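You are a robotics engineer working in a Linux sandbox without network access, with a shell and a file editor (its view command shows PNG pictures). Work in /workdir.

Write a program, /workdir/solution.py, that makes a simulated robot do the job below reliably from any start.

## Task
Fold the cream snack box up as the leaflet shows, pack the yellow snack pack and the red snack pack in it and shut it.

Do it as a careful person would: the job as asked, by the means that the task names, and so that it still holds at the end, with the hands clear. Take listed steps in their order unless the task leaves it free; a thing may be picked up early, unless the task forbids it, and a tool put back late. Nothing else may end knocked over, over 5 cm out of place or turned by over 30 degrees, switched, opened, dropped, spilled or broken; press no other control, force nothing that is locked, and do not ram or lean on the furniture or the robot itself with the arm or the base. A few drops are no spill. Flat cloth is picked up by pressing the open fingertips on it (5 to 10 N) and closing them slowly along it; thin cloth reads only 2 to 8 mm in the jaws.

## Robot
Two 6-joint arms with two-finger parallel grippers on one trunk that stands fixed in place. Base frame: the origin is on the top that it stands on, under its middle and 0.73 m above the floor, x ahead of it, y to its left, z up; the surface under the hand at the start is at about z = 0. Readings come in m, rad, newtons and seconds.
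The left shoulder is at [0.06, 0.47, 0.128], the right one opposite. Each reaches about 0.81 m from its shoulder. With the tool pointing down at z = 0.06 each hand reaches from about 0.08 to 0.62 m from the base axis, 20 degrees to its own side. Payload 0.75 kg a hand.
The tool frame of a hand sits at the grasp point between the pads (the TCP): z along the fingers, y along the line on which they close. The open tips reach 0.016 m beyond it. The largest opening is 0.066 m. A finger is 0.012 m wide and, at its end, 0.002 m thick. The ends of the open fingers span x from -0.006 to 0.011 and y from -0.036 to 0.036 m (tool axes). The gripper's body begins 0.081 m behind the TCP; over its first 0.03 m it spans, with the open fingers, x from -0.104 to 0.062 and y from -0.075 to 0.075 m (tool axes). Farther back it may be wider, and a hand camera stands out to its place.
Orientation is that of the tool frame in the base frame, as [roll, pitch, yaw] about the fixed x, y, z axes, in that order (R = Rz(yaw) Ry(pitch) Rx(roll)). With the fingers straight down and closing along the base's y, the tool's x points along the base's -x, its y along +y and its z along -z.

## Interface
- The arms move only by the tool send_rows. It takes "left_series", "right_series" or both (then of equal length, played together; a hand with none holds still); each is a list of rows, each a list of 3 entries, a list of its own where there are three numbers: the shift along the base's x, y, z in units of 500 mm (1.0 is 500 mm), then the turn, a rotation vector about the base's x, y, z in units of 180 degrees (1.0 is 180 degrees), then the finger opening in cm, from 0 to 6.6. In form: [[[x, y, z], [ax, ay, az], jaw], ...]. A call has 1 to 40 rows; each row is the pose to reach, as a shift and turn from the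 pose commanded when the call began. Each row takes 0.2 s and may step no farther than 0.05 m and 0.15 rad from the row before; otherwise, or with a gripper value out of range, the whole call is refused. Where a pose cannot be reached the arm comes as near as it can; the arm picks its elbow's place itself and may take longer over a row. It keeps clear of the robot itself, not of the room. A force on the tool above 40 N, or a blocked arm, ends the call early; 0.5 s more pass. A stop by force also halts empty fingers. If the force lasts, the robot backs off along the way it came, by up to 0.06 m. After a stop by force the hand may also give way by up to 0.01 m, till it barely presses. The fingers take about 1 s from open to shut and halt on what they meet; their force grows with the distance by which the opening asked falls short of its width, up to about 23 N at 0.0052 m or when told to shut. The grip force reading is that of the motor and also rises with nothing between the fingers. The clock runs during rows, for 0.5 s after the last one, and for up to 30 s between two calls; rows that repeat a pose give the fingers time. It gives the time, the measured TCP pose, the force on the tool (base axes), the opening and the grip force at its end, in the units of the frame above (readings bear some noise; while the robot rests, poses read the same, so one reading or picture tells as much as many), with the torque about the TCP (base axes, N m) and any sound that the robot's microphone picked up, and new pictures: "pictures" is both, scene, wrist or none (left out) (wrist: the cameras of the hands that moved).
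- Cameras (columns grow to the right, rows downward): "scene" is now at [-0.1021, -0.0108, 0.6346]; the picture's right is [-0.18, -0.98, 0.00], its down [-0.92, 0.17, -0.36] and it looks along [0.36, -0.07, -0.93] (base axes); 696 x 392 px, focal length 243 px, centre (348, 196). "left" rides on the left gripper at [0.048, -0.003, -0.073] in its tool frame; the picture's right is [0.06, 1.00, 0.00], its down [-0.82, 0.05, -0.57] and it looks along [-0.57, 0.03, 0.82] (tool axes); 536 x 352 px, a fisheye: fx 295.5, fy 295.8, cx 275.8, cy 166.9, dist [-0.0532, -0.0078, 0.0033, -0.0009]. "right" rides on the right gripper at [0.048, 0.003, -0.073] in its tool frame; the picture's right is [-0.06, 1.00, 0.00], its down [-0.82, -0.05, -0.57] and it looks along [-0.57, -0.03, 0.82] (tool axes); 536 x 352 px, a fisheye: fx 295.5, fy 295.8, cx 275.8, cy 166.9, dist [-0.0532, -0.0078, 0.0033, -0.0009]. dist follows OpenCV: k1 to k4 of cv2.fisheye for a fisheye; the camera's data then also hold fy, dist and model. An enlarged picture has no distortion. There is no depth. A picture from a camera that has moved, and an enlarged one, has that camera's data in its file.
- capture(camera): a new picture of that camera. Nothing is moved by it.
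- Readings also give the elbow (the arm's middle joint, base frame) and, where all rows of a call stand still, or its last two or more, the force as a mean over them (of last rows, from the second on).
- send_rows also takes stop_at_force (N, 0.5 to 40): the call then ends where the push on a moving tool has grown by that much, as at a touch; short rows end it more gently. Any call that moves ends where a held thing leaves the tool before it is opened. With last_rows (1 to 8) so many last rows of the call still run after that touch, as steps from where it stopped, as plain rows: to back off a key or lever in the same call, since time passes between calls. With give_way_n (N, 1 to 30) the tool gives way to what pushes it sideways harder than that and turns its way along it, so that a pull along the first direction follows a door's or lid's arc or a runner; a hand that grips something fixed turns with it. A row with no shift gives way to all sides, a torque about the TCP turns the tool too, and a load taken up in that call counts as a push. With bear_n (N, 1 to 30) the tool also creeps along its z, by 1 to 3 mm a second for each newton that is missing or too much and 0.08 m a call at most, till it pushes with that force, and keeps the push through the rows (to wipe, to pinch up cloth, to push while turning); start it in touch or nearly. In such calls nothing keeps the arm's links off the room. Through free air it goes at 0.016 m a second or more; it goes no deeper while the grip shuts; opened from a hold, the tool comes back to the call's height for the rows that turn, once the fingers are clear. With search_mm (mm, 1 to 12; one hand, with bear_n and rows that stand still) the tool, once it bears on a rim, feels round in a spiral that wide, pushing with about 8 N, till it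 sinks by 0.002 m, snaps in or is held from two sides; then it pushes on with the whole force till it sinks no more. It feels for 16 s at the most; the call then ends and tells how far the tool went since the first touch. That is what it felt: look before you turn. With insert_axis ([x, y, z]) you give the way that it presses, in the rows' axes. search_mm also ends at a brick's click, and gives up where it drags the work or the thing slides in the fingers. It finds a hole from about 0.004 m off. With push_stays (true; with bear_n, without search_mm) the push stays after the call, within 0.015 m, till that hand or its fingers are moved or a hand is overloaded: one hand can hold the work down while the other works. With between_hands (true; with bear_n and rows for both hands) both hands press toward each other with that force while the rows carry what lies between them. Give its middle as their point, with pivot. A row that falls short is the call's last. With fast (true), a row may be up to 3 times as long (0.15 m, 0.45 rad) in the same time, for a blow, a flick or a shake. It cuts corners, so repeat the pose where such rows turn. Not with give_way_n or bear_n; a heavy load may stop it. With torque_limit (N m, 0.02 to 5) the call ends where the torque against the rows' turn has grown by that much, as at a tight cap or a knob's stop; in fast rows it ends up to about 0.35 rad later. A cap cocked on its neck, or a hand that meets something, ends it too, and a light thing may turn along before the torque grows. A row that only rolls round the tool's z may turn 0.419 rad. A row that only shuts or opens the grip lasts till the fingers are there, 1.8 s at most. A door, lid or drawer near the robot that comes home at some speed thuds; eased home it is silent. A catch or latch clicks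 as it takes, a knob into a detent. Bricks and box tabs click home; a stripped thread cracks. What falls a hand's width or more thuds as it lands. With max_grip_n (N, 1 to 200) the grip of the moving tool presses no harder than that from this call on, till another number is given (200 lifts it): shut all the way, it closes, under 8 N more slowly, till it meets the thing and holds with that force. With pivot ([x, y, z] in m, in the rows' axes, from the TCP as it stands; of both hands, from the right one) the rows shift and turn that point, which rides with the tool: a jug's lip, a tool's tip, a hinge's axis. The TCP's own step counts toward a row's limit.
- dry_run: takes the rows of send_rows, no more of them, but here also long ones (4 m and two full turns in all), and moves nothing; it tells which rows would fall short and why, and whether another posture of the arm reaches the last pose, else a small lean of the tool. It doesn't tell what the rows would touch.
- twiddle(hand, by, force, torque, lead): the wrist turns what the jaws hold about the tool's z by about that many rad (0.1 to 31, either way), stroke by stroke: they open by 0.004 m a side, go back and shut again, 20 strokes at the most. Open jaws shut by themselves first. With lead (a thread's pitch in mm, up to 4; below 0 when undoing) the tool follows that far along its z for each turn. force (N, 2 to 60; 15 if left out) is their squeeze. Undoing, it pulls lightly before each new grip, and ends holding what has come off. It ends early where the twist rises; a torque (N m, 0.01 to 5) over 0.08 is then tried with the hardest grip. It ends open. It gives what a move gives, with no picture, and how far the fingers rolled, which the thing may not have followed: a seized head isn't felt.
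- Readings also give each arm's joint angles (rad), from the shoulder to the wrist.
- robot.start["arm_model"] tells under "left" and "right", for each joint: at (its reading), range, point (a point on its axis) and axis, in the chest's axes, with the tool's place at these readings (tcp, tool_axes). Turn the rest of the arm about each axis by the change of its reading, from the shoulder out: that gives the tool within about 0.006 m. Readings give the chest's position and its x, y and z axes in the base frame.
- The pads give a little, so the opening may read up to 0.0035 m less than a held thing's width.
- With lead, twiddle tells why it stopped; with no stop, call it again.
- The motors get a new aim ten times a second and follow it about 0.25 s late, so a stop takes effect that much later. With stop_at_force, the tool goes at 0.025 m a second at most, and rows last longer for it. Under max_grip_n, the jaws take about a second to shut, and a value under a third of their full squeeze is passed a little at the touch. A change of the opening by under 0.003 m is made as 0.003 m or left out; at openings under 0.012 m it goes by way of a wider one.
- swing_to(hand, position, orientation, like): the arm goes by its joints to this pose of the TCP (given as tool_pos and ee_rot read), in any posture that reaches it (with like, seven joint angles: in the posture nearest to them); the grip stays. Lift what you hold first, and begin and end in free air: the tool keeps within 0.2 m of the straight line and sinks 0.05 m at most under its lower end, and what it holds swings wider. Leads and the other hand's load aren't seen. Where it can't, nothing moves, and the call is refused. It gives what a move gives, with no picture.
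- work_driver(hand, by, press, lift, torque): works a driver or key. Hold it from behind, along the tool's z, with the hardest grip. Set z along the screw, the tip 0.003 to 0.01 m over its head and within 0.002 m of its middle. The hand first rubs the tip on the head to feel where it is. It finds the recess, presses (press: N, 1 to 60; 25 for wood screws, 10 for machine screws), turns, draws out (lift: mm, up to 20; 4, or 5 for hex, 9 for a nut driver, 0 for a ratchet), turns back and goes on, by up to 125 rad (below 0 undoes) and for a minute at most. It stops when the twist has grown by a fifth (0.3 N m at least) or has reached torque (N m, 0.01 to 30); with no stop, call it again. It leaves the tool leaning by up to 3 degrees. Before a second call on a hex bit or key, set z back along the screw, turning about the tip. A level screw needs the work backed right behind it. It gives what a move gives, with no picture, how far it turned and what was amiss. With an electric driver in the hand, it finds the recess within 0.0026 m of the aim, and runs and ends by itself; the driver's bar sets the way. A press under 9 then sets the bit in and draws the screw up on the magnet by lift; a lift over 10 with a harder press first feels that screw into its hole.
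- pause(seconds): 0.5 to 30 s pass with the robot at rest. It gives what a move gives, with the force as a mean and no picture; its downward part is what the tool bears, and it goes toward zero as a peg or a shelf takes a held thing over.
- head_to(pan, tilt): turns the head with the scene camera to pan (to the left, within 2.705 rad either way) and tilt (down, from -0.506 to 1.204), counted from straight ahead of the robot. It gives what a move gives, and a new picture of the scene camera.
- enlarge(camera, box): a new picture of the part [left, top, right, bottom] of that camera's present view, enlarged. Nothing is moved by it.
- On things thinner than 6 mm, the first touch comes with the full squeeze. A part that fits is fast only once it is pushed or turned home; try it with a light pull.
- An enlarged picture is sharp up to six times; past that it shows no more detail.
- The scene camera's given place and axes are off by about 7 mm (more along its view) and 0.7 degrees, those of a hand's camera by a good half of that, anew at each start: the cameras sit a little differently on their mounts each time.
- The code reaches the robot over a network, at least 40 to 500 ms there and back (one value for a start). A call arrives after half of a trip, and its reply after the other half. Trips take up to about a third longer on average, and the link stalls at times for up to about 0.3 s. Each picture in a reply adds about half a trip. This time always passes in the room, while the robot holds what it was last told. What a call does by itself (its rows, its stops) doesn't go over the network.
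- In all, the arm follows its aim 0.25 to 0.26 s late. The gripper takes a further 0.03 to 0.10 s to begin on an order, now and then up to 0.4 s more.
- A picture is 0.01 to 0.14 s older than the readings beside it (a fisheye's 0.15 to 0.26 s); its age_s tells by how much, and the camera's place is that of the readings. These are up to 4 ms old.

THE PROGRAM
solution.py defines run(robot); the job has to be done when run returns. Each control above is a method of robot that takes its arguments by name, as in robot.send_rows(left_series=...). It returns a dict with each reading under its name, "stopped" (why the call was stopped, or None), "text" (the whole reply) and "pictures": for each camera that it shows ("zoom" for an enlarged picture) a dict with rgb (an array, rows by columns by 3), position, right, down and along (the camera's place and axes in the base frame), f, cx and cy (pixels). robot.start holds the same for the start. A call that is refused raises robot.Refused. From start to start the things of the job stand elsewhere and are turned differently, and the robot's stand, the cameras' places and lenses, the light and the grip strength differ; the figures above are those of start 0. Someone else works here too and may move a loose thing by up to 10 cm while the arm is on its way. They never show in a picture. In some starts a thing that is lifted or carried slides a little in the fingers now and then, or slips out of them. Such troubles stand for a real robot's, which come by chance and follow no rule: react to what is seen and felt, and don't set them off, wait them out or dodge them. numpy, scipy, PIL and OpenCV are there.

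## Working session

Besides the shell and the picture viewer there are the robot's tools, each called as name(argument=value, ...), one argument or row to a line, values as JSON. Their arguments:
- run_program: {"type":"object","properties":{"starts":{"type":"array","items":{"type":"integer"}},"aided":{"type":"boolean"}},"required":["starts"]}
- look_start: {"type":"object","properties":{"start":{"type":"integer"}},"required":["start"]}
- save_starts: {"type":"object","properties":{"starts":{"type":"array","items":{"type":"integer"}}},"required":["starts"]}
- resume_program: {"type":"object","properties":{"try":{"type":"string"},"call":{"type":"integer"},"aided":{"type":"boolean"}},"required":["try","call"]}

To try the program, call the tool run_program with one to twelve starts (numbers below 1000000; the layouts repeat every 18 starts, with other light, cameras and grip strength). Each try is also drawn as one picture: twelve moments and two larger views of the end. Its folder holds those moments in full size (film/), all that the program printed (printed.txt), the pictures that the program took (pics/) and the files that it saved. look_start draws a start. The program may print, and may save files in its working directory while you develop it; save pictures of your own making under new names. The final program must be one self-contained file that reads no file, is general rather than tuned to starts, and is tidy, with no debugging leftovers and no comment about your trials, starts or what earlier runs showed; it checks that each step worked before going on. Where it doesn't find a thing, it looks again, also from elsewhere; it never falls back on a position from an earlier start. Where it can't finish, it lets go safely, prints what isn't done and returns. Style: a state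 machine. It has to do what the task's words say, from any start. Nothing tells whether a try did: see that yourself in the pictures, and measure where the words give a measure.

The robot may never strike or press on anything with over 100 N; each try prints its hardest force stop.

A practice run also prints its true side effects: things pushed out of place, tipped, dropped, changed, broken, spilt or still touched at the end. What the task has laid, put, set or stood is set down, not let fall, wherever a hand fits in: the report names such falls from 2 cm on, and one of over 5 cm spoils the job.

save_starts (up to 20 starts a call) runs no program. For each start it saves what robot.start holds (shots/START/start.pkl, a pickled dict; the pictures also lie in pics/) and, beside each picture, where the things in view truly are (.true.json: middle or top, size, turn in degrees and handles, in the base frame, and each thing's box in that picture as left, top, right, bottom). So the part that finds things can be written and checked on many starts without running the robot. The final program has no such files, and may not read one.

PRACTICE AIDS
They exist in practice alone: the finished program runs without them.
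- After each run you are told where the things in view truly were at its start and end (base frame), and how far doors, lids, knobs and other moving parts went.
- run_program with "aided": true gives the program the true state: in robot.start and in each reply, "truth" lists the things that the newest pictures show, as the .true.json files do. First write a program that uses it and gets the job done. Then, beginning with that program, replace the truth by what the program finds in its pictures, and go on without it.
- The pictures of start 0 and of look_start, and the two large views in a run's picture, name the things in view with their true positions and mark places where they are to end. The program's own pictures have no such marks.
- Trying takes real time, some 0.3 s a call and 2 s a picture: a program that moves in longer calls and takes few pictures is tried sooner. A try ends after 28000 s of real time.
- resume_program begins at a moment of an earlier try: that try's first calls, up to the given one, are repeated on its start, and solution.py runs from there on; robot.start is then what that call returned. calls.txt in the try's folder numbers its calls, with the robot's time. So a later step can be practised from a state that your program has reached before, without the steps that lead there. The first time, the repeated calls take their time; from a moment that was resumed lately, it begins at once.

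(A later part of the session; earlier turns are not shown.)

```bash
cd /workdir; cat src/g_fold.py src/h_lid.py
```

```text
# ---------------------------------------------------------------- folding the tray

HOOK, WIDE = .05, .064


def rests_at(peak):
    """The angle to which a crease springs back."""
    return .63 * (peak - 14)


class Edgewise(Step):
    """A step in which one finger of the open hand works on the free edge of a row of panels."""

    def __init__(self, world, names, short):
        super().__init__(world)
        self.names, self.last, self.short = names, names[-1], short
        self.outward = self.box.R @ np.r_[PANELS[self.last][2], 0]
        self.alongs = (0,) if names == FRONT else (-.04, 0, .04)

    def held_opposite(self, lead):
        x, y = -np.array(PANELS[self.last][2])
        if x:
            return self.held(lead, np.array([-15, 15, 45]) * x, (-45, 0, 45))
        return self.held(lead, (-35, 0, 35), np.array([-30, 10, 50]) * y, (0, 10 * y))


class Lift(Edgewise):
    """Push a fingertip against the edge of flat card and raise it by friction; `shares` part the bend."""

    def __init__(self, world, shares, angle, push, short=0.):
        super().__init__(world, list(shares), short)
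        self.shares, self.angle, self.push = shares, angle, push
        self.expected = {name: share * angle / 3 for name, share in shares.items()}
        boxes = [self.bent(t) for t in (0, angle / 2, angle)]
        strokes = [(along, [Key(box[self.last].at(along, box[self.last].high[1], .002) + self.outward * (gap - HOOK / 2), box)
                            for box, gap in zip(boxes, (.012, 0, 0))], *astride(self.outward, (8, 14), 8)) for along in self.alongs]
        self.roles = self.held_opposite(Role(strokes, HOOK, family(self.names[0])))

    def bent(self, angle):
        return self.box.bent({name: share * angle for name, share in self.shares.items()})

    def play(self, lead, hold):
        pusher, holder, outward, push = lead.arm, hold.arm, self.outward, self.push
        tip = finger(lead.R, HOOK, outward)

        def behind(angle):
            return behind_edge(self.bent(angle)[self.last], lead.label, tip, outward, 0., self.short)

        start = (behind(0) + outward * 9 * MM) * [1, 1, 0]
        self.take_up(hold, pusher, start, lead.R, HOOK)
        edge = behind(0) * [1, 1, 0] + Z * (sole(tip) + self.press(pusher, start, 6, tip))
        self.rig.move({pusher: [Way(edge + outward * 5 * MM, force=-outward * push / 3 - Z * 4),
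                                Way(edge, force=-outward * push * .8 - Z * 3), Way(edge, force=-outward * push - Z * 2)],
                       holder: [Way(force=holder.force + outward * push * t) for t in (.1, .3, .5)]}, step=None)
        self.note('pushed', pusher)
        for part in np.split(np.linspace(0, self.angle, 9)[1:], 2):
            pusher.move([Way(edge + behind(angle) - behind(0), force=-outward * push) for angle in part], step=None)
            self.note('lift', pusher)
        here = pusher.pose()[0]
        self.rig.move({pusher: [Way(here, force=np.zeros(3)), Way(edge + outward * 12 * MM + Z * (here[2] - edge[2]) * .6)],
                       holder: [Way(force=-Z * HOLD_FORCE)]}, step=.01)
        self.leave(pusher, holder)


class Raise(Edgewise):
    """Hook a finger under an edge and carry it up and over through the key angles.

    `pushes` gives the force by the whole bend. With `jam` it goes on with that force where ears are in the way.
    """

    def __init__(self, world, names, keys, pushes, hold, expected, short=0., jam=0, step=5, edgewise=11):
        super().__init__(world, names, short)
        self.pushes, self.hold, self.jam, self.edgewise = pushes, hold, jam, edgewise
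        self.boxes, self.expected = self.through(names, keys, step), expected
        strokes = [(along, [Key(box[self.last].at(along, box[self.last].high[1] - .01) + self.outward * (gap - HOOK / 2), box)
                            for box, gap in zip(spread_over(self.boxes, 4), (.02, .008, .004, 0))],
                    *astride(self.outward, (8, 16) if self.box.angles[names[0]] < 20 else (-4, 6, 16), 12)) for along in self.alongs]
        self.roles = self.held_opposite(Role(strokes, HOOK, family(names[0])))

    def play(self, lead, hold):
        pusher, outward, edge, now = lead.arm, self.outward, self.box[self.last], self.box.bend(self.names)
        tip, rise = finger(lead.R, HOOK, outward), np.zeros(3)
        first = np.clip(edge.at(0, edge.high[1] - self.short, -CARD / 2)[2], 0, 16 * MM)

        def way(box, load=1.):
            panel, bend = box[self.last], box.bend(self.names)
            p = behind_edge(panel, lead.label, tip, outward, np.interp(bend, (45, 75), (first, 16 * MM)), self.short)
            force = (panel.inner * np.interp(bend, *self.pushes) * np.interp(bend - now, (0, 20), (.25, 1))
                     - panel.out * np.interp(bend, (40, 100), (self.edgewise, 0)))
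            return Way(p + rise, force=force * load)

        start = way(self.box).p + outward * 10 * MM
        self.take_up(hold, pusher, start, lead.R, HOOK)
        if first < 14 * MM:
            rise = Z * self.press(pusher, start * [1, 1, 0], 5, tip)
            pusher.go(way(self.box).p + outward * 3 * MM, force=-outward * 6 - Z * 4)
        else:
            pusher.go(start)
        self.note('hooked', pusher)
        for part in np.array_split(self.boxes, 2):
            pusher.move([way(box) for box in part], step=None)
            self.note('raise', pusher)
        last = self.boxes[-1]
        if self.jam:
            goal = way(last)
            pusher.go(force=unit(goal.force) * self.jam)
            for _ in range(10):
                self.note('jam', pusher)
                if (pusher.pose()[0] - goal.p) @ unit(goal.force) > 2 * MM:
                    break
                self.rig.call('pause', seconds=.5)
            pusher.move([goal])
        self.rig.call('pause', seconds=self.hold)
        self.note('held', pusher)
        pusher.move([way(last.bent({name: last.angles[name] * part for name in self.names}), load)
                     for part, load in np.linspace((1, .6), (.45, 0), 10)], step=None)
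        self.leave(pusher, hold.arm)


class Ear(Step):
    """Carry an ear round its upright crease, pushing low so that the side stays as it stands."""

    def __init__(self, world, name, angle):
        super().__init__(world)
        self.name, self.angle, self.expected = name, angle, {name: rests_at(angle)}
        side, end, _ = name.split()
        boxes, strokes = [self.box.bent({name: t}) for t in np.linspace(self.box.angles[name], angle, 4)], []
        for facing in 8, 22:
            outward = unit(-self.box.bent({name: facing})[name].inner * [1, 1, 0])
            keys = [Key(box[name].at(0, .042, -gap) * [1, 1, 0] + Z * .016 - outward * WIDE / 2, box)
                    for box, gap in zip(boxes, (.018, .008, .014, .02))]
            strokes.append((outward, keys, *astride(outward, (0, 8, 16), 4)))
        self.roles = self.held(Role(strokes, WIDE, [name, f'{side} side']), np.array([20, -15, -50]) * SIDES[side],
                               np.array([-40, 5, 50]) * (1 if end == 'front' else -1), weight=.05)

    def play(self, lead, hold):
        pusher, R, name = lead.arm, lead.R, self.name
        now, tip = self.box.angles[name], finger(R, WIDE, lead.label)

        def way(angle, force):
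            panel = self.box.bent({name: angle})[name]
            slant = R[:, 2] @ panel.out / -R[2, 2]
            p = behind_face(panel, -np.sign(panel.along[2]) * 13 * MM, np.clip(.042 + .014 * slant, .03, .05), tip)
            return Way(p + Z * max(0, 11 * MM + sole(tip) - p[2]), force=panel.inner * force)

        start = way(now, 0).p - self.box[name].inner * 12 * MM
        self.take_up(hold, pusher, start, R, WIDE)
        pusher.go(start)
        pusher.move([way(t, np.interp(t, (now, now + 20, self.angle + 1), (0, 1.5, 4.5))) for t in np.linspace(now, self.angle, 21)], step=None)
        self.rig.call('pause', seconds=5)
        self.note('held', pusher)
        pusher.move([way(t, 0) for t in np.linspace(self.angle, 60, 10)], step=None)
        self.leave(pusher, hold.arm)


class Roll(Step):
    """Push the inner wall over with one finger, catch the front wall with the other, and pinch till the tabs click."""

    expected = LATCHED

    def __init__(self, world):
        super().__init__(world)
        self.outward, now = -self.box.R @ Y, [0, self.box.angles['wall top'], self.box.angles['inner wall']]
        self.boxes = self.through(FRONT, np.maximum([(91, 20, 18), (90, 75, 20), (90, 90, 30), (90, 90, 62)], now), 8)
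        self.leans = [turn(self.box.R @ X, np.interp(box.bend(FRONT), (185, 212, 240), (18, 0, -17))) for box in self.boxes]
        keys = [Key(box['inner wall'].at(0, .032, -.004) + lean @ self.outward * half, box, lean)
                for box, lean, half in zip(spread_over(self.boxes, 4), spread_over(self.leans, 4), (.042, .028, .022, .016))]
        keys.append(Key(self.box.at(0, -83, 14), self.box.bent(self.expected), turn(self.box.R @ X, -10)))
        self.roles = self.held(Role([(None, keys, *astride(self.outward))], .04, FRONT + ['left front ear', 'right front ear', 'floor']),
                               (-40, 0, 40), (20, 55), (0, 40))

    def play(self, lead, hold):
        pusher, upright, outward, ways = lead.arm, lead.R, self.outward, []
        for box, lean in zip(self.boxes, self.leans):
            R, inner, bend, width = lean @ upright, box['inner wall'], box.bend(FRONT), .056
            reach = np.interp(bend, (190, 240), (.035, .041))
            for _ in range(3 if bend > 170 else 0):
                p = behind_face(inner, 0, reach, finger(R, width, -outward))
                width -= short_of(box['front wall'], p, finger(R, width, outward))
            width = min(.056, width + np.interp(bend, (170, 200), (.016, 0)))
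            force = inner.inner * np.interp(bend, (90, 140, 185, 205), (1, 6, 7, 0)) - Z * np.interp(bend, (185, 205, 245), (0, 8, 11))
            ways.append(Way(behind_face(inner, 0, reach, finger(R, width, -outward)), R, width, force))
        start = ways[0].p + outward * 12 * MM
        self.take_up(hold, pusher, start, ways[0].R, .056)
        pusher.go(start)
        pusher.move(ways, step=None)
        self.note('roll', pusher)
        pusher.settle()
        clicks, pusher.bias = self.rig.clicks, np.zeros(6)
        pusher.go(pusher.pose()[0], force=-Z * 3)
        self.note('eased', pusher)
        pusher.go(width=0.)
        self.rig.call('pause', seconds=1)
        self.note('pinch', pusher)
        for lean in 10, 15:
            if self.rig.clicks == clicks:
                pusher.go(pusher.pose()[0] + outward * 2 * MM, upright, force=-Z * 3)
                pusher.go(pusher.pose()[0], force=-Z * 12)
                pusher.go(pusher.pose()[0], turn(self.box.R @ X, -lean) @ upright, force=-Z * 10)
                self.note('rocked', pusher)
        pusher.go(force=np.zeros(3), width=.03)
        self.leave(pusher, hold.arm)


# ---------------------------------------------------------------- the lid's wings and flap

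# The stages of a crimp: the wing's angle, the slant of the jaws to the lid, how far in the rear finger
# bears (mm), how far it leans the lid, and the push along the lid (N).
CRIMP = ((0, 48, 20, 0, 0), (0, 48, 23, 5, 0), (0, 48, 34, 5, 1), (80, 52, 43, 5, 3), (90, 55, 50, 5, 5), (100, 55, 59, 5, 6),
         (112, 61, 58, 5, 3), (130, 71, 57, 5, 2), (150, 81, 55, 5, 2), (168, 86, 53, 5, 1))


def endwise(outward, normal, end, tilts, best):
    """Orientations with the jaws on either face, pointing at a crease or tilted towards its end, and their costs."""
    ways = np.array(list(itertools.product((1, -1), tilts)), float)
    tools = [frame(-outward * np.cos(t) - end * np.sin(t), normal * flip) for flip, t in zip(ways[:, 0], np.radians(ways[:, 1]))]
    return np.array(tools), .01 * np.abs(np.abs(ways[:, 1]) - best)


class Twist(Step):
    """Take a wing or the flap between the fingers and turn it about its crease."""

    def __init__(self, world, name, angle):
        super().__init__(world)
        self.name, self.angle, panel, up = name, angle, self.box[name], self.box['lid'].out
        self.rest = rests_at(angle - 12) if angle > self.box.angles[name] else self.box.angles[name] * .8
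        self.expected = {name: self.rest, 'back wall': self.box.angles['back wall'] * (.7 if name == 'lid flap' else 1)}
        end, tilts, along = (panel.along, (-36, -18, 0, 18, 36), 0.) if name == 'lid flap' else (up, (35, 50, 62, 74), np.sign(panel.along @ up) * .04)
        keys = [Key(panel.at(along, .06) + up * .03 * (name != 'lid flap'), self.box)] + [
            Key(box[name].at(along, .016), box, R) for box, R in map(self.swung, np.linspace(self.box.angles[name], angle, 4))]
        self.roles = self.held(Role([(along, keys, *endwise(panel.out, panel.inner, end, tilts, 0))], .02, ['lid', name]),
                               (-50, 0, 50), (-50, 0, 40), weight=.05)

    def swung(self, angle):
        """The box with the panel at this angle, and the turn that takes it there; the lid goes back as the flap bends."""
        name = self.name
        back = min(max(angle - self.box.angles[name], 0) * .16 * (name == 'lid flap'), max(self.box.angles['back wall'] - 15, 0))
        box = self.box.bent({name: angle, 'back wall': self.box.angles['back wall'] - back})
        return box, box[name].axes @ self.box[name].axes.T

    def play(self, lead, hold):
        pusher, now = lead.arm, self.box.angles[self.name]

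        def way(angle, width, back=0.):
            box, rotation = self.swung(angle)
            return Way(box[self.name].at(lead.label, .014) - rotation @ lead.R[:, 2] * back, rotation @ lead.R, width)

        self.take_up(hold, pusher, way(now, 0, .06).p, lead.R, .04)
        pusher.move([way(now, .04, .06), way(now, .04), way(now, .006)])
        pusher.move([way(angle, .006) for angle in np.linspace(now, self.angle, 25)], step=None)
        self.rig.call('pause', seconds=4)
        self.note('twisted', pusher)
        pusher.go(width=.016)
        pusher.move([way(angle, .016) for angle in np.linspace(self.angle, self.rest, 8)] + [way(self.rest, .03), way(self.rest, .03, .06)])
        self.leave(pusher, hold.arm)


class Crimp(Step):
    """With one finger behind the lid, wedge a standing wing over with the other; then roll on and pinch."""

    def __init__(self, world, name, narrowest):
        super().__init__(world)
        self.name, self.narrowest, self.expected = name, narrowest, {name: 95}
        flat, up = self.box.bent({name: 0})[name], self.box['lid'].out
        strokes = [(along, [self.stages(along)[i][0] for i in (0, 2, 4, 6, 8, 10)], *endwise(-flat.inner, flat.out, up, (0, 20, 35, 50, 60), 30))
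                   for along in (0., np.sign(flat.along @ up) * .025)]
        self.roles = self.held(Role(strokes, OPEN, LID + [name]), (-50, 0, 50), (-30, 20, 55), (0, 55), .2)

    def stages(self, along):
        """For the approach and each stage: the key, the opening of the jaws and their push."""
        stages, name, now = [], self.name, self.box.angles[self.name]
        for angle, slant, reach, lean, push in CRIMP:
            slant -= np.clip(64 - now, 0, 10) * (angle < 90)
            box = self.box.bent({'back wall': self.box.angles['back wall'] + lean, 'lid': self.box.angles['lid'] + lean / 2})
            flat, bent = box.bent({name: 0})[name], box.bent({name: max(angle, now)})
            rotation = turn(flat.along, slant) @ box.move('lid')[0] @ self.box.move('lid')[0].T
            line, behind = turn(flat.along, slant) @ flat.out, flat.at(along, -reach * MM, -CARD / 2)
            width = OPEN if angle <= 100 else (bent[name].at(along, flat.high[1], -CARD / 2) - behind) @ line
            stages.append((Key(behind + line * width / 2, bent, rotation), width, -flat.out * push))
        first = stages[0][0]
        return [(first._replace(p=first.p - first.turn @ self.box['lid'].inner * .035), OPEN, np.zeros(3))] + stages

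    def play(self, lead, hold):
        pusher, holder = lead.arm, hold.arm
        start, *ways = (Way(key.p, key.turn @ lead.R, width if width == OPEN else max(width - 7 * MM, self.narrowest), force)
                        for key, width, force in self.stages(lead.label))
        self.take_up(hold, pusher, start.p, start.R, OPEN)
        pusher.move([start])
        for way in ways:
            self.rig.move({pusher: [way], holder: [Way(force=-Z * 25 - way.force * [1, 1, 0] * .8)]}, step=.004)
            self.note('crimp', pusher)
        self.rig.call('pause', seconds=4)
        self.rig.move({pusher: [Way(force=np.zeros(3))], holder: [Way(force=-Z * HOLD_FORCE)]})
        pusher.move([Way(ways[5].p, ways[5].R, OPEN), ways[0], start], step=.01)
        self.leave(pusher, holder)
```

```bash
cd /workdir; cat src/i_shut.py src/j_shift.py
```

```text
# ---------------------------------------------------------------- packing and shutting

CARRY_HEIGHT, TUCK_WIDTH = .085, .043


class Pack(Step):
    """Take a pack by its width and lay it lengthwise in the box, x mm from the middle."""

    def __init__(self, world, colour, xs):
        super().__init__(world)
        self.colour, self.xs, (centre, axes, _) = colour, xs, world.things[colour][0]
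        least, strokes = np.degrees(wrap(2 * (self.box.yaw - np.arctan2(axes[1, 0], axes[0, 0]))) / 2), []
        tools, costs = astride(axes[:, 0], tilts=(-32, -18, 0, 18, 32), weight=.8)
        for x, angle in itertools.product(xs, (least, least - 180, least + 180)):
            keys = self.keys(centre, x, angle)
            strokes.append(((x, angle), keys, tools, costs + abs(angle) / 900))
        self.roles = Role(strokes, PACK[0], ['floor', 'left side', 'right side'], ['board', *COLOURS]),

    def cast(self, R=np.eye(3), t=np.zeros(3), bound=np.inf):
        """The pack stays where it is while the box is shifted."""
        world = self.world.imagined(self.box.placed(*(R @ self.box.centre + t)[:2], self.box.yaw + rotvec(R)[2]))
        return cast(world, Pack(world, self.colour, self.xs).roles, bound=bound)

    def keys(self, centre, x, angle):
        grip, goal = centre - Z * 2 * MM, self.box.at(x, 10, 12)
        return ([Key(grip, self.box)] + [Key((grip + (goal - grip) * t) * [1, 1, 0] + Z * CARRY_HEIGHT, self.box, turn(Z, angle * t))
                                         for t in np.linspace(0, 1, 5)] + [Key(goal, self.box, turn(Z, angle))])

    def play(self, lead):
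        (x, angle), arm, (centre, axes, _) = lead.label, lead.arm, self.world.things[self.colour][0]
        self.hover(arm, centre, lead.R, OPEN, .045)
        arm.settle()
        seen = read_label(self.world.hand_view(arm)[0], self.colour, centre + axes @ [0, -LABEL_OFF, PACK[2] / 2])
        turned = np.degrees(rotvec(seen[1] @ axes.T)[2]) if seen else 0
        if not seen or np.linalg.norm(seen[0] - centre) > .015 or abs(turned) > 10:
            raise Retry(f'the {self.colour} snack pack is not where it was')
        self.note('seen %s %.1f' % ((seen[0] - centre) * 1e3, turned), arm)
        grip, *carried, laid = (Way(key.p, key.turn @ turn(Z, turned) @ lead.R) for key in self.keys(seen[0], x, angle - turned))
        arm.go(grip.p + Z * .025, grip.R)
        arm.settle(MM)
        arm.go(grip.p)
        arm.go(width=0., max_grip_n=14)
        if abs(arm.opening() - PACK[0]) > 6 * MM:
            raise Retry(f'the {self.colour} snack pack is not between the fingers')
        arm.bias = np.zeros(6)
        arm.move(carried, step=.03, carrying=True)
        arm.settle()
        self.note('over', arm)
        arm.move([Way(laid.p + Z * 8 * MM), Way(laid.p, force=-Z * 3)], carrying=True)
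        arm.go(width=.062, force=np.zeros(3), max_grip_n=200)
        self.leave(arm)


class Shut(Step):
    """One hand lowers the lid and then backs the box; the other holds it first, and then tucks the flap in."""

    expected = dict(zip(LID, (88, 92, 87)))

    def __init__(self, world):
        super().__init__(world)
        now, back = self.box.angles['lid'], self.box.R @ Y
        self.boxes = self.through(LID[:2], np.maximum([(66, 30), (84, 39), (90, 46), (90, 56)], (0, now)), 6)
        self.leans = [turn(self.box.R @ X, -np.interp(box.bend(LID[:2]), (60, 135), (56, 40))) for box in self.boxes]
        self.early = sum(box.angles['lid'] <= max(46, now) + .01 for box in self.boxes)
        pokers = np.array([turn(back, tilt) @ turn(Z, roll) @ frame(-Z, back) for tilt in (0, -20, 20) for roll in range(0, 360, 30)])
        keys = [Key(behind_face(box['lid'], 0, .085, finger(lean @ pokers[0])) - box['lid'].inner * .004, box, lean)
                for i in (0, self.early // 2, self.early - 1, -1) for box, lean in [(self.boxes[i], self.leans[i])]]
        tucks = [key for key, *_ in self.tucking(self.box)]
        keys = [keys[0]._replace(p=self.clear_behind(keys[0].p)), *keys[1:], Key(self.box.at(0, 100, 30), tucks[4].box, self.leans[-1])]
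        pinches = []
        for side, sign in SIDES.items():
            tools, costs = astride(self.box.R @ X * sign, tilts=(-44, -32, 32, 44), weight=0)
            fit = (tools[:, 2, 0] > 0) & (tools[..., 2] @ back > 0)
            pinches.append((side, [Key(self.box.at(94 * sign, -38, 30), key.box) for key in keys[:3]], tools[fit], costs[fit]))
        self.roles = (Role([(None, keys, pokers, np.repeat([0, .1, .1], 12))], 0., LID),
                      Role(pinches, .01, ['floor', 'left side', 'right side', 'left front ear', 'right front ear'] + FRONT,
                           meets=[(0, 0), (1, 0), (2, 0)]),
                      Role([(None, [key._replace(p=key.p + Z * .004) for key in tucks[:5:2]], *astride(back, weight=.6))],
                           TUCK_WIDTH, LID[1:] + FRONT, meets=[(3, 0), (4, 0), (4, 2)]))

    def clear_behind(self, p):
        back = self.box.R @ Y
        return p + back * (((self.box.corners(family('lid')) - p) @ back).max() + .022)

    @staticmethod
    def tucking(standing):
        """The key, the opening of the jaws and their push at each stage, astride the flap's crease."""
        stages, now, across = [], min(standing.angles['lid flap'], 80), standing.R @ X
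        for lid, flap, push in ((56, now, 0), (62, now + 4, 0), (68, 85, 3), (70, 106, 6), (81, 106, 6)):
            box = standing.bent(dict(zip(LID, (90, lid, flap))))
            low, top = box['lid flap'].at(0, .025, -CARD / 2), box['lid']
            out, inner = (low - top.at(0, 0, -CARD / 2)) @ top.axes[:, 1:]
            out -= np.sqrt((TUCK_WIDTH - 1.5 * MM) ** 2 - inner ** 2)
            high = top.at(0, out, -CARD / 2)
            _, y, z = (high - low) @ box.R
            stages.append((Key((low + high) / 2, box, turn(across, np.degrees(np.arctan2(z, y)))), TUCK_WIDTH,
                           box['lid flap'].inner * push - Z * min(push, 1.5)))
        for lid, press in (82, 2), (89, 3):
            box, lean = standing.bent(dict(zip(LID, (90, lid, 90)))), turn(across, 10)
            stages.append((Key(box['lid'].at(0, out + .002, -CARD / 2) - lean @ box.R @ Y * .032, box, lean), WIDE, -Z * press))
        return stages

    def play(self, lead, pinch, tuck):
        pusher, holder, world, spot = lead.arm, pinch.arm, self.world, self.box.at(94 * SIDES[pinch.label], -38, 30)
        ways = [Way(behind_face(box['lid'], 0, .085, finger(lean @ lead.R)), lean @ lead.R, 0., box['lid'].inner * 3)
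                for box, lean in zip(self.boxes, self.leans)]
        start = self.clear_behind(ways[0].p)
        self.hover(holder, spot, pinch.R, .03)
        self.hover(pusher, start, ways[0].R)
        world.confirm()
        holder.go(spot)
        holder.settle()
        holder.go(width=0.)
        holder.go(force=-Z * 8)
        pusher.go(start)
        pusher.move(ways[:self.early], step=None)
        self.note('lowered', pusher)
        holder.move([Way(force=np.zeros(3)), Way(width=.02), Way(spot - pinch.R[:, 2] * .07)])
        pusher.move(ways[self.early - 1:], step=None)

        def stages():
            world.look(dict(zip(LID[:2], (90, 56))), wary=False)
            if np.linalg.norm(world.box.centre - self.box.centre) > .04 or world.box.bend(LID[:2]) < 125:
                raise Retry('the lid has not come down')
            return [Way(key.p, key.turn @ world.box.R @ self.box.R.T @ tuck.R, width, force) for key, width, force in self.tucking(world.box)]

        world.box = self.boxes[-1].bent({'lid': 47})
        first, second, *_ = stages()
        self.hover(holder, first.p, first.R, TUCK_WIDTH, .04)
        holder.move([first, second], step=.01)
        self.note('astride', holder)
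        _, _, *rest = stages()
        back, behind = world.box.R @ Y, behind_face(world.box.bent({'back wall': 90})['back wall'], 0, .03, finger(pusher.R))
        pusher.move([Way(pusher.p + Z * .012, force=np.zeros(3)), Way(behind + back * .025 + Z * .06), Way(behind + back * .02), Way(behind)])
        for i, way in enumerate(rest):
            self.rig.move({holder: [way], pusher: [Way(force=-back * max(way.force @ back - 1.5, 0))]}, step=.005)
            if i in (1, 2):
                pusher.settle()
                holder.settle()
            self.note('tuck', holder)
        pusher.go(pusher.p + back * .015)
        world.box = world.box.bent(self.expected)
        self.leave(pusher, holder)


class PressShut(Step):
    """Press down a lid whose flap is in."""

    expected = Shut.expected

    def __init__(self, world):
        super().__init__(world)
        self.spot = self.box.at(0, -58, 54)
        self.roles = Role([(None, [Key(self.spot + Z * .025, self.box)], POKERS[0], 6 * POKERS[1])], 0., LID),

    def play(self, lead):
        self.hover(lead.arm, self.spot, lead.R)
        self.world.confirm()
        lead.arm.move([Way(self.spot + Z * .035), Way(self.spot + Z * sole(finger(lead.R)), force=-Z * 4)], step=.006)
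        self.leave(lead.arm)


# ---------------------------------------------------------------- shifting the box to where the hands get at it

EASY, HARD, HOPELESS = .9, 2.5, 12  # costs of a step


def walls(box):
    return [name for name in ('left side', 'right side') if box.angles[name] > 75] + ['front wall'] * bool(latched(box))


class Drag(Step):
    """Slide the box with a fingertip on each of two panels that lie flat."""

    def __init__(self, world, goal):
        super().__init__(world)
        self.goal, boxes = goal, [self.box.toward(goal, t) for t in (0, .5, 1)]
        flat = [name for name in PANELS if self.box.corners([name])[:, 2].max() < 5 * MM]
        spots = [(x, y) for name, ys in (('inner wall', [-168]), ('floor', [-45, 45]), ('lid', [170, 230])) if name in flat
                 for y in ys for x in (-50, 50)]
        strokes = [(spot, [Key(box.at(*spot, 3), box) for box in boxes], *POKERS) for spot in spots]
        self.roles = [Role(strokes, 0., flat, meets=[(k, k) for k in range(len(boxes) + 1)])] * 2

    @staticmethod
    def jointly(lead, helper):
        return .1 * (150 / (np.hypot(*np.subtract(lead, helper)) + 1)) ** 2

    def play(self, *parts):
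        for arm, spot, R in parts:
            self.hover(arm, self.box.at(*spot, 3), R)
        self.world.confirm()
        n, ways = int(max(np.linalg.norm(self.goal.at(*spot) - self.box.at(*spot)) for _, spot, _ in parts) / .008) + 3, {}
        for arm, spot, _ in parts:
            self.press(arm, self.box.at(*spot, 3), 7)
            shifts = [self.box.toward(self.goal, t).at(*spot) - self.box.at(*spot) for t in np.linspace(0, 1, n)]
            ways[arm] = [Way(arm.p + b, force=arm.force + unit(b - a + Z * 1e-9) * 4) for a, b in zip(shifts, shifts[1:])]
        self.rig.move(ways, step=None)
        self.world.box = self.goal
        self.rig.move({arm: [Way(arm.pose()[0], force=-Z * 5), Way(force=np.zeros(3)), Way(arm.pose()[0] + Z * .01)] for arm in ways})
        self.leave(*ways)


class Carry(Step):
    """Slide the box by one of its walls."""

    def __init__(self, world, goal):
        super().__init__(world)
        self.goal, strokes = goal, []
        for name, along in itertools.product(walls(self.box), (0, -.045, .045)):
            label, lean = (name, (along, .032, .0034 * (name == 'front wall'))), 90 - self.box.angles[name]
            tools, costs = astride(unit(-self.box[name].inner * [1, 1, 0]), (lean,), lean)
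            strokes.append((label, self.keys(*label, 5), tools, costs + 2 * abs(along)))
        touched = walls(self.box) + (['left front ear', 'right front ear'] + FRONT) * bool(latched(self.box))
        self.roles = Role(strokes, .02, touched, world.packed()),

    def keys(self, name, grip, count):
        return [Key(box[name].at(*grip), box, box.R @ self.box.R.T) for box in (self.box.toward(self.goal, t) for t in np.linspace(0, 1, count))]

    def play(self, lead):
        arm, (grip, *ways) = lead.arm, (Way(key.p, key.turn @ lead.R) for key in self.keys(*lead.label, 16))
        self.hover(arm, grip.p, grip.R, .03)
        self.world.confirm()
        arm.go(grip.p + Z * .025)
        arm.settle()
        arm.move([grip])
        arm.go(width=0.)
        if not .5 * MM < arm.opening() < 16 * MM:
            raise Retry('the wall is not between the fingers')
        arm.move(ways)
        arm.settle()
        arm.go(width=.024)
        self.world.box = self.goal
        self.leave(arm)


def box_gap(world, boxes, R, t):
    """The least gap round the box in these states, were it turned and shifted; flat card passes under the robot."""
    points = np.vstack([box.rim()[0][::4] for box in boxes])
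    points = points[np.unique((points / .004).round(), axis=0, return_index=True)[1]]
    at = points @ np.swapaxes(R, -1, -2) + t[..., None, :]
    return np.minimum(distance(at, world.but(*world.packed())).min(-1), from_robot(at[..., points[:, 2] > 6 * MM, :]).min(-1, initial=1) - 4 * MM)


def site_cost(step, R, t):
    """What it costs to have the box there during the step: what is worked on has to lie on the table."""
    lead = step.roles[0]
    low = step.box.corners(['floor', *lead.touched])
    at = low[low[:, 2] < .02] @ np.swapaxes(R, -1, -2) + t[..., None, :]
    return crowding(box_gap(step.world, lead.boxes, R, t), .02) + crowding(step.world.on_table(at).min(-1))


def shifts_for(step, cost, later):
    """Places to which the box can slide and at which the step would cost clearly less, with their totals, best first.

    A place counts for more where the later steps can be done as well.
    """
    world, box, found = step.world, step.box, []
    floor = min(box_gap(world, [box], np.eye(3), np.zeros(3)), 8 * MM) - 2 * MM

    def weigh(candidates, best):
        turns = wrap(candidates[:, 2] - box.yaw)
        R = about(2, turns)
        t = candidates * [1, 1, 0] - R @ box.centre
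        fixed = .35 + np.linalg.norm(candidates[:, :2] - box.centre[:2], axis=1) + .1 * np.abs(turns) + site_cost(step, R, t)
        good = []
        for i in np.argsort(fixed):
            bound, goal = min(best + .6, cost) - fixed[i], box.placed(*candidates[i])
            more, parts = step.cast(R[i], t[i], bound) if bound > 0 else (0, None)
            if parts and box_gap(world, [box.toward(goal, part) for part in np.linspace(.1, 1, 8)], np.eye(3), np.zeros(3)) > floor:
                best = min(best, fixed[i] + more)
                good.append((fixed[i] + more, i))
        for total, i in sorted(good)[:120]:
            for k, other in enumerate(later):
                room_left = EASY - site_cost(other, R[i], t[i])
                total -= .85 ** k * (room_left - other.cast(R[i], t[i], room_left)[0] if room_left > 0 else 0)
            found.append((total, tuple(candidates[i])))
        return best

    least = weigh(places(np.arange(.07, .3, .025), np.arange(-.3, .31, .025), box.yaw + np.radians(np.arange(-105, 106, 15))), cost)
    if found:
        weigh(around(np.array(min(found)[1]), .01, 1, .1), least)
    return [(total, box.placed(*place)) for total, place in sorted(found)]
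```

```bash
cd /workdir; cat src/k_job.py dev/hook.py dev/plan.py
```

```text
# ---------------------------------------------------------------- which steps are due
# Each function gives, by name, the steps that the box as it stands calls for; `tries` counts those that were made.

def lies_flat(world, tries, name):
    """Whether an edge is too low to get a finger under; after each lift, that is tried all the same."""
    panel = world.box[name]
    return panel.at(0, panel.high[1], -CARD / 2)[2] < 4 * MM and tries[Lift, name] <= tries[Raise, name]


def sides_due(world, tries):
    steps = {}
    for side in SIDES:
        name = f'{side} side'
        if lies_flat(world, tries, name):
            steps[name] = Lift(world, {name: 1}, 30, 26)
        elif world.box.angles[name] < 82 - 4 * tries[Raise, name]:
            expected = {name: 88, f'{side} front ear': -20, f'{side} back ear': -20}
            steps[name] = Raise(world, [name], [(149,)], ((135, 148), (8, 10)), 10, expected, jam=20)
    return steps


def ears_due(world, tries):
    """The ears, back ones first; then the sides once more, which have given way a little."""
    angles = world.box.angles
    for end in 'back', 'front':
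        steps = {name: Ear(world, name, min(157 + 5 * tries[Ear, name], 165))
                 for name in (f'left {end} ear', f'right {end} ear') if angles[name] < 86 - 3 * tries[Ear, name]}
        if steps:
            return steps
    return {f'{name} again': Raise(world, [name], [(94 + 5 * n,)], ((0, 100), (4, 4)), .5, {name: 88})
            for name in ('left side', 'right side') for n in [tries[Raise, f'{name} again']] if angles[name] < 86 - 2 * n}


def front_due(world, tries):
    if latched(world.box):
        return {}
    if lies_flat(world, tries, 'inner wall'):
        step = Lift(world, dict(zip(FRONT, (0, .45, .55))), 22, 24, 3 * MM)
    elif world.box.angles['front wall'] < 30:
        step = Raise(world, FRONT, [(20, 10, 14), (60, 10, 14), (92, 12, 14)], ((0, 100), (4, 4.5)), 3, dict(zip(FRONT, (49, 3, 6))), 3 * MM)
    else:
        step = Roll(world)
    return {'inner wall': step}


def back_due(world, tries):
    if world.box.angles['back wall'] > 33 and world.box.bend(LID[:2]) > 52:
        return {}
    manner = dict(short=4 * MM, step=2, edgewise=9) if world.box.corners(['lid flap'])[:, 2].max() < 8 * MM else dict(short=2 * MM, step=3, edgewise=4)
    return {'lid flap': Raise(world, LID, [(15, 17, 1), (50, 22, 1), (92, 24, 1), (92, 45, 1)], ((0, 100), (1.5, 2)), 3,
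                              dict(zip(LID, (42, 21, 0))), **manner)}


def wings_due(world, tries):
    return {name: Twist(world, name, 125) if world.box.angles[name] < 52 else Crimp(world, name, .007 if tries[Crimp, name] else .018)
            for name in ('left lid wing', 'right lid wing') if world.box.angles[name] < 87}


def flap_due(world, tries):
    name = 'lid flap'
    return {name: Twist(world, name, min(128 + 6 * tries[Twist, name], 140))} if world.box.angles[name] < 55 else {}


def packs_due(world, _):
    for colour, other in itertools.permutations(COLOURS):
        if colour in world.things and not world.well_laid(colour):
            return {colour: Pack(world, colour, (-36 * np.sign(world.across_box(other)),) if other in world.packed() else (-36, 36))}
    return {}


def lid_due(world, _):
    bend = world.box.bend(LID[:2])
    return {} if bend > 177 else {'lid': PressShut(world) if bend > 165 else Shut(world)}


# ---------------------------------------------------------------- the state machine

SIGHTS = 10
State = collections.namedtuple('State', 'aim due limit following')
STATES = {
    'survey': State('finding the box and the snack packs', None, 4, 'calibrate'),
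    'calibrate': State('finding where the hands truly are', None, 12, 'sides'),
    'sides': State('raising the sides', sides_due, 20, 'ears'),
    'ears': State('folding the ears in', ears_due, 28, 'front'),
    'front': State('rolling the front wall in', front_due, 20, 'back'),
    'back': State('raising the back wall', back_due, 12, 'wings'),
    'wings': State('folding the wings in', wings_due, 20, 'flap'),
    'flap': State('folding the flap in', flap_due, 10, 'pack'),
    'pack': State('packing the snack packs', packs_due, 16, 'shut'),
    'shut': State('shutting the lid', lid_due, 14, 'check'),
    'check': State('seeing that the lid stays shut', None, 6, 'done'),
}


class Job(Hands):
    """Each pass through a state does the one step that is due, sees what came of it and names the next state."""

    def __init__(self, world):
        super().__init__(world)
        self.state, self.pending, self.shifts = 'survey', {}, 0
        self.visits, self.tries = collections.Counter(), collections.Counter()
        self.sights, self.visited = {arm.side: [] for arm in self.rig.arms}, {arm.side: [] for arm in self.rig.arms}

    def run(self):
        handlers, troubled = {'survey': self.survey, 'calibrate': self.calibrate, 'pack': self.pack, 'check': self.check}, False
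        while self.state != 'done':
            self.visits[self.state] += 1
            if self.visits[self.state] > STATES[self.state].limit:
                raise GiveUp('it went wrong too often')
            try:
                if troubled:
                    self.recover()
                troubled, self.state = False, handlers.get(self.state, self.work)()
            except Retry as trouble:
                print(f'While {STATES[self.state].aim}: {trouble}')
                troubled = True

    def ahead(self):
        """The present state and those that follow it."""
        return list(STATES.values())[list(STATES).index(self.state):]

    def recover(self):
        self.withdraw()
        if self.state != 'survey':
            self.world.look(self.pending)

    def survey(self):
        for arm in self.rig.arms:
            self.park(arm)
        self.world.find_blank()
        self.world.find_surroundings()
        return 'calibrate'

    def calibrate(self):
        for arm in self.rig.arms:
            sights, visited = self.sights[arm.side], self.visited[arm.side]
            if len(sights) < SIGHTS:
                fresh = []
                for q in self.world.viewpoints(arm, visited, SIGHTS - len(sights)):
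                    visited.append(q)
                    self.travel(arm, q - arm.offset, OPEN)
                    sight = self.world.sight(arm)
                    if sight:
                        fresh.append(sight)
                        calibrate(arm, sights + fresh)
                self.park(arm)
                self.world.confirm()
                sights += fresh
                while len(sights) > 3 and (misses := calibrate(arm, sights)).max() > 3:
                    del sights[np.argmax(misses)]
                return 'calibrate'
        self.world.look()
        return 'sides'

    def work(self):
        """Do the easiest of the steps that are due, or first shift the box to where it is easier."""
        steps = STATES[self.state].due(self.world, self.tries)
        if not steps:
            return STATES[self.state].following
        plans = {name: (cost + site_cost(step, np.eye(3), np.zeros(3)), parts)
                 for name, step in steps.items() for cost, parts in [step.cast(bound=HOPELESS)]}
        name = min(plans, key=lambda name: plans[name][0])
        step, (cost, parts) = steps[name], plans[name]
        shift = self.plan_shift(step, cost) if cost > (EASY, HARD, HARD, np.inf)[self.shifts] else None
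        self.told(name, step, cost, parts, shift)
        if shift:
            (step, parts), self.shifts = shift, self.shifts + 1
        elif cost >= HOPELESS:
            raise GiveUp('the hands cannot get at the box')
        else:
            self.tries[type(step), name], self.shifts = self.tries[type(step), name] + 1, 0
        self.pending = step.expected
        step.play(*parts)
        self.world.look(step.expected)
        return self.state

    def pack(self):
        for colour in COLOURS:
            self.world.find_pack(colour)
        state = self.work()
        if state != 'pack':
            self.world.things = {name: solids for name, solids in self.world.things.items() if name not in COLOURS}
        return state

    def check(self):
        self.rig.call('pause', seconds=10)
        self.world.look(Shut.expected)
        return 'shut' if lid_due(self.world, self.tries) else 'done'

    def outlook(self, step, count=6):
        """The steps that would follow this one if all went as expected."""
        world, steps = self.world.imagined(self.world.box.bent(step.expected)), []
        for state in self.ahead()[:-1]:
            while len(steps) < count and (due := state.due(world, self.tries)):
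                steps.append(next(iter(due.values())))
                world = world.imagined(world.box.bent(steps[-1].expected))
                if not steps[-1].expected:
                    break
        return steps

    def plan_shift(self, step, cost):
        """The move that takes the box to the best place for this step, and the hands' parts in it; or None."""
        best = np.inf, None
        for total, goal in shifts_for(step, cost, self.outlook(step))[:40]:
            if total < best[0]:
                move = (Carry if walls(self.world.box) else Drag)(self.world, goal)
                effort, parts = move.cast(bound=min(cost / 2 + .3, HARD, best[0] - total))
                best = (total + effort, (move, parts)) if parts else best
        return best[1]


def run(robot):
    job = Job(World(Rig(robot)))
    try:
        job.run()
        print('The box is folded, packed and shut.')
    except GiveUp as reason:
        try:
            job.withdraw()
        except Retry as trouble:
            print(f'The hands could not be drawn back: {trouble}')
        print(f'Stopped, as {reason}. Not done:', '; '.join(state.aim for state in job.ahead()))


# ---- dev hook: logs truth against estimates, keeps snapshots
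import time as _t, pickle as _p, base64 as _b
np.set_printoptions(precision=1,suppress=True,linewidth=200)
LOG=open('log.txt','w');T0=_t.time()
def log(*a): print(*a,file=LOG,flush=True)
SHORT={'left side':'LS','right side':'RS','left front ear':'LF','right front ear':'RF','left back ear':'LB','right back ear':'RB','front wall':'F','wall top':'T','inner wall':'I','back wall':'B','lid':'L','lid flap':'P','left lid wing':'LW','right lid wing':'RW'}
class D: n=0;time={};T={};A={};fresh={};shown={};notes=();snap=None;until=None;gauge=None;job=None;quiet=False;steps=0
def _truth(r):
    for x in r.get('truth',[]):
        D.T[x['name']]=x
        if 'now' in x: D.A[x['name'][16:]]=D.fresh[x['name'][16:]]=x['now']
_call=Rig.call
def _counted(s,name,**k):
    t=_t.time()
    try: r=_call(s,name,**k)
    except Retry: D.n+=1;raise
    D.time[name]=D.time.get(name,0)+_t.time()-t
    D.n+=1
    if name in('capture','enlarge','head_to'): _truth(r)
    if r.get('stopped'): log('!!',D.n,r['stopped'][:110])
    for l in r['text'].split('\n'):
        if 'click' in l or 'out of reach' in l or 'thud' in l: log('TEXT',D.n,l[:110])
    return r
Rig.call=_counted
def _peek(w):
    if D.T: w.rig.call('capture',camera='scene')
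def _leave(s,*arms):
    for arm in arms: s.lift_off(arm)
    if arms and getattr(s,'expected',None): D.fresh={};_peek(s.world)
    for arm in arms: s.park(arm)
Hands.leave=_leave
def _state(w):
    b=D.T.get('cream snack box');o=[]
    for k in SHORT:
        e=w.box.angles[k];t=D.fresh.get(k);v=e if t is None else t
        if abs(v-D.shown.get(k,0))>1.5 or (t is not None and abs(e-t)>3.5):
            o.append(SHORT[k]+('%.0f?'%e if t is None else '%.0f'%t+('(%.0f)'%e if abs(e-t)>2 else '')));D.shown[k]=v
    o.append('@%d,%d,%d'%(*w.box.centre[:2]*1e3,np.degrees(wrap(w.box.yaw))))
    if b: o.append('e%d,%d,%.1f'%(*((w.box.centre-b['centre'])[:2]*1e3).round(),np.degrees(wrap(w.box.yaw-np.radians(b['yaw']))))+(' tilt%d'%b['tilt'] if b['tilt']>1 else ''))
    return ' '.join(o)
_look=World.look;_fit=fit_box;FITS=[]
def fit_box(view,guess,loose):
    b=_fit(view,guess,loose);FITS.append((view,guess,loose,b));return b
def _logged(w,expected=None,wary=True):
    FITS.clear();t=_t.time();before=w.box;spots=dict(w.spots)
    try: _look(w,expected,wary)
    finally:
        t=_t.time()-t;n=D.n;v=FITS[-1][0]
        log(n,'  look',_state(w),'%.2f'%Outline(v,w.box).share(v)[0],'x%d'%len(FITS) if len(FITS)>2 else '',*['%s moved'%k for k in spots if w.spots[k] is not spots[k]])
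        _p.dump(dict(pic={k:x for k,x in v.picture.items() if k!='rgb'},png=cv2.imencode('.png',v.rgb)[1],p=v.p,R=v.R,free=cv2.imencode('.png',v.free)[1],before=before.state(),expected=expected,est=w.box.state(),T=dict(D.T),fresh=dict(D.fresh),A=dict(D.A),t=t),open('look%04d.pkl'%n,'wb'));D.fresh={}
World.look=_logged
def _note(s,tag,a):
    if tag.split()[0] in D.notes or type(s).__name__ in D.notes:
        p=a.pose()[0];R=s.box.R.T;D.fresh={};x=''
        if D.T and getattr(s,'expected',None):
            _peek(s.world);x=' '.join('%s%.0f'%(SHORT[k],D.fresh[k]) for k in s.expected if k in D.fresh)
        log(D.n,'   ',tag,a.side[0],R@(p-s.box.centre)*1e3,'e',R@(p-a.p)*1e3,'F',R@-a.felt(),'w%.0f'%(a.opening()*1e3),x)
Hands.note=_note
def _told(s,name,step,cost,parts,shift):
    nm=type(step).__name__+' '+SHORT.get(name,name)
    if shift: g=shift[0].goal;nm='%s for %s to %d,%d,%d'%(type(shift[0]).__name__,nm,*g.centre[:2]*1e3,np.degrees(wrap(g.yaw)));parts=shift[1]
    log(D.n,nm,'%.1f'%cost,*['%s%s'%(p.arm.side[0],np.round(step.box.R.T@p.R[:,2]*10).astype(int)[:2]) for p in parts or []])
Job.told=_told
def _snap(j):
    w=j.world
    return dict(n=D.n,state=j.state,shifts=j.shifts,tries={(k[0].__name__,k[1]):v for k,v in j.tries.items()},box=w.box.state(),things=w.things,spots=w.spots,edges=w.edges,mount=w.mount,A=D.A,
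      arms=[{k:v for k,v in vars(a).items() if k!='rig'} for a in j.rig.arms])
_work=Job.work
def _snapped(j):
    _p.dump(_snap(j),open('snap%04d.pkl'%D.n,'wb'));D.steps+=1
    if D.until and D.until(j): log('UNTIL');return 'done'
    return _work(j)
Job.work=_snapped
_sight=World.sight;_cal=calibrate;SI=[]
def _sighted(w,arm):
    r=_sight(w,arm);SI.append((arm.side,r));_p.dump(SI,open('sights.pkl','wb'));return r
World.sight=_sighted
MISS={}
def calibrate(arm,sights):
    m=_cal(arm,sights);MISS[arm.side]=m;return m
_calib=Job.calibrate
def _calibrated(j):
    r=_calib(j)
    if r!='calibrate':
        for a in j.rig.arms: log('  cal',a.side[0],len(j.visited[a.side]),'off',np.degrees(a.offset),'shift',a.shift*1e3,'cam',a.mount[:3]*1e3,'miss',MISS[a.side].mean().round(1),MISS[a.side].max().round(1))
    return r
Job.calibrate=_calibrated
_survey=Job.survey
def _surveyed(j):
    r=_survey(j);w=j.world;o=[]
    for k,n in(('box leaflet','leaflet'),('small board','board'),('red snack pack','red'),('yellow snack pack','yellow')):
        c=w.spots[n]*[1,1,0] if n in w.spots else w.things[n][0][0] if n in w.things else None
        o.append(n[0]+(' none' if c is None else '%d,%d'%(*c[:2]*1e3,)+('e%d'%(np.linalg.norm((c-D.T[k]['centre'])[:2])*1e3) if k in D.T else '')))
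    log(D.n,'survey',_state(w),*o,'edges',[round(e[1],2) for e in w.edges[1:]]);return r
Job.survey=_surveyed
_print=print
def print(*a,**k):
    if 'file' not in k: _print(D.n,'PRINT',*a,file=LOG,flush=True)
    _print(*a,**k)
_init=Job.__init__
def _resumed(j,world):
    _init(j,world);D.job=j;_truth(j.rig.robot.start)
    if D.snap:
        s=_p.loads(_b.b64decode(D.snap));w=world;D.n=s['n'];D.A=s['A'];j.state=s['state'];j.shifts=s['shifts'];j.tries.update({(globals()[k[0]],k[1]):v for k,v in s['tries'].items()})
        w.box=Box.of(s['box']);w.things,w.spots,w.edges,w.mount=s['things'],s['spots'],s['edges'],s['mount'];D.shown=dict(w.box.angles)
        for a,v in zip(j.rig.arms,s['arms']): vars(a).update(v)
        w.look()
Job.__init__=_resumed
_run=run
def run(robot):
    try: _run(robot)
    finally:
        if D.job and D.T and D.job.world.box:
            log('END',D.job.state,' '.join('%s%.0f'%(SHORT[k],D.A[k]) for k in SHORT if k in D.A))
        log('took %.0fs, %d calls, clock %.0f'%(_t.time()-T0,D.n,D.job.rig.reply['clock']),{k:int(v) for k,v in D.time.items()})
# offline: plan the whole job on a layout with expected outcomes
import glob,json,sys,time,pickle
exec(''.join(open(f).read() for f in sorted(glob.glob('src/[a-y]_*.py'))))
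np.set_printoptions(precision=1,suppress=True,linewidth=200)
SHORT={'left side':'LS','right side':'RS','left front ear':'LF','right front ear':'RF','left back ear':'LB','right back ear':'RB','front wall':'F','wall top':'T','inner wall':'I','back wall':'B','lid':'L','lid flap':'P','left lid wing':'LW','right lid wing':'RW','left side again':'LS2','right side again':'RS2'}
def truth(n):
    T={}
    for f in glob.glob(f'shots/{n}/pics/*.true.json'):
        d=json.load(open(f));d=d if isinstance(d,list) else d.get('things',d)
        for t in d: T[t['name']]=t
    for f in glob.glob(f'runs/074_start{n}/data.pkl'): T.update(pickle.load(open(f,'rb'))['T'])
    return T
class FA:
    def __init__(s,side): s.side=side
class FR:
    def __init__(s): s.left,s.right=s.arms=FA('left'),FA('right')
    other=Rig.other
    def call(s,*a,**k): pass
EDGE={5:.329,8:.397,14:.339}
def world_of(n):
    T=truth(n);w=World(FR());b=T['cream snack box'];w.box=Box(*b['centre'][:2],np.radians(b['yaw']));w.things={}
    for k,nm in(('box leaflet','leaflet'),('small board','board')):
        if k in T: w.things[nm]=solids_of(nm,np.r_[T[k]['centre'][:2],np.radians(T[k]['yaw'])])
    for c in COLOURS:
        t=T.get(c+' snack pack') or T['small board'];w.things[c]=[(np.r_[t['centre'][:2],.02],about(2,np.radians(t['yaw'])),PACK/2)]
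    if n in EDGE: w.edges.append((X,EDGE[n]))
    w.find_pack=lambda c:None;w.look=lambda *a,**k:None
    return w
def fake(s,*parts):
    w=s.world
    if hasattr(s,'goal'):
        for c in w.packed(): p,R,z=w.things[c][0];Q=s.goal.R@w.box.R.T;w.things[c]=[(s.goal.centre+Q@(p-w.box.centre),Q@R,z)]
        w.box=s.goal
    elif isinstance(s,Pack): w.things[s.colour]=[(w.box.at(parts[0].label[0],10,14),w.box.R,PACK/2)]
    else:
        e=dict(s.expected)
        if isinstance(s,Ear): n=s.name.split()[0]+' side';e[n]=w.box.angles[n]-3
        w.box=w.box.bent(e)
for c in Lift,Raise,Ear,Roll,Twist,Crimp,Pack,Shut,PressShut,Drag,Carry: c.play=fake
def told(s,name,step,cost,parts,shift):
    if shift: g=shift[0].goal;print('[%.1f>%d,%d,%d]'%(cost,*g.centre[:2]*1e3,np.degrees(g.yaw)),end=' ',flush=True)
    else: print('%s%s%s%.1f'%(type(step).__name__[:2],SHORT.get(name,name[0]),parts[0].arm.side[0] if parts else '?',cost),end=' ',flush=True)
Job.told=told
if __name__=='__main__':
  for n in map(int,sys.argv[1:]):
    w=world_of(n);j=Job(w);j.state='sides';t=time.time();print(n,'%d,%d,%d'%(*w.box.centre[:2]*1e3,np.degrees(w.box.yaw)),end=': ')
    try: j.run()
    except GiveUp as e: print('GIVEUP',e,end=' ')
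    print('%.0fs'%(time.time()-t))
```

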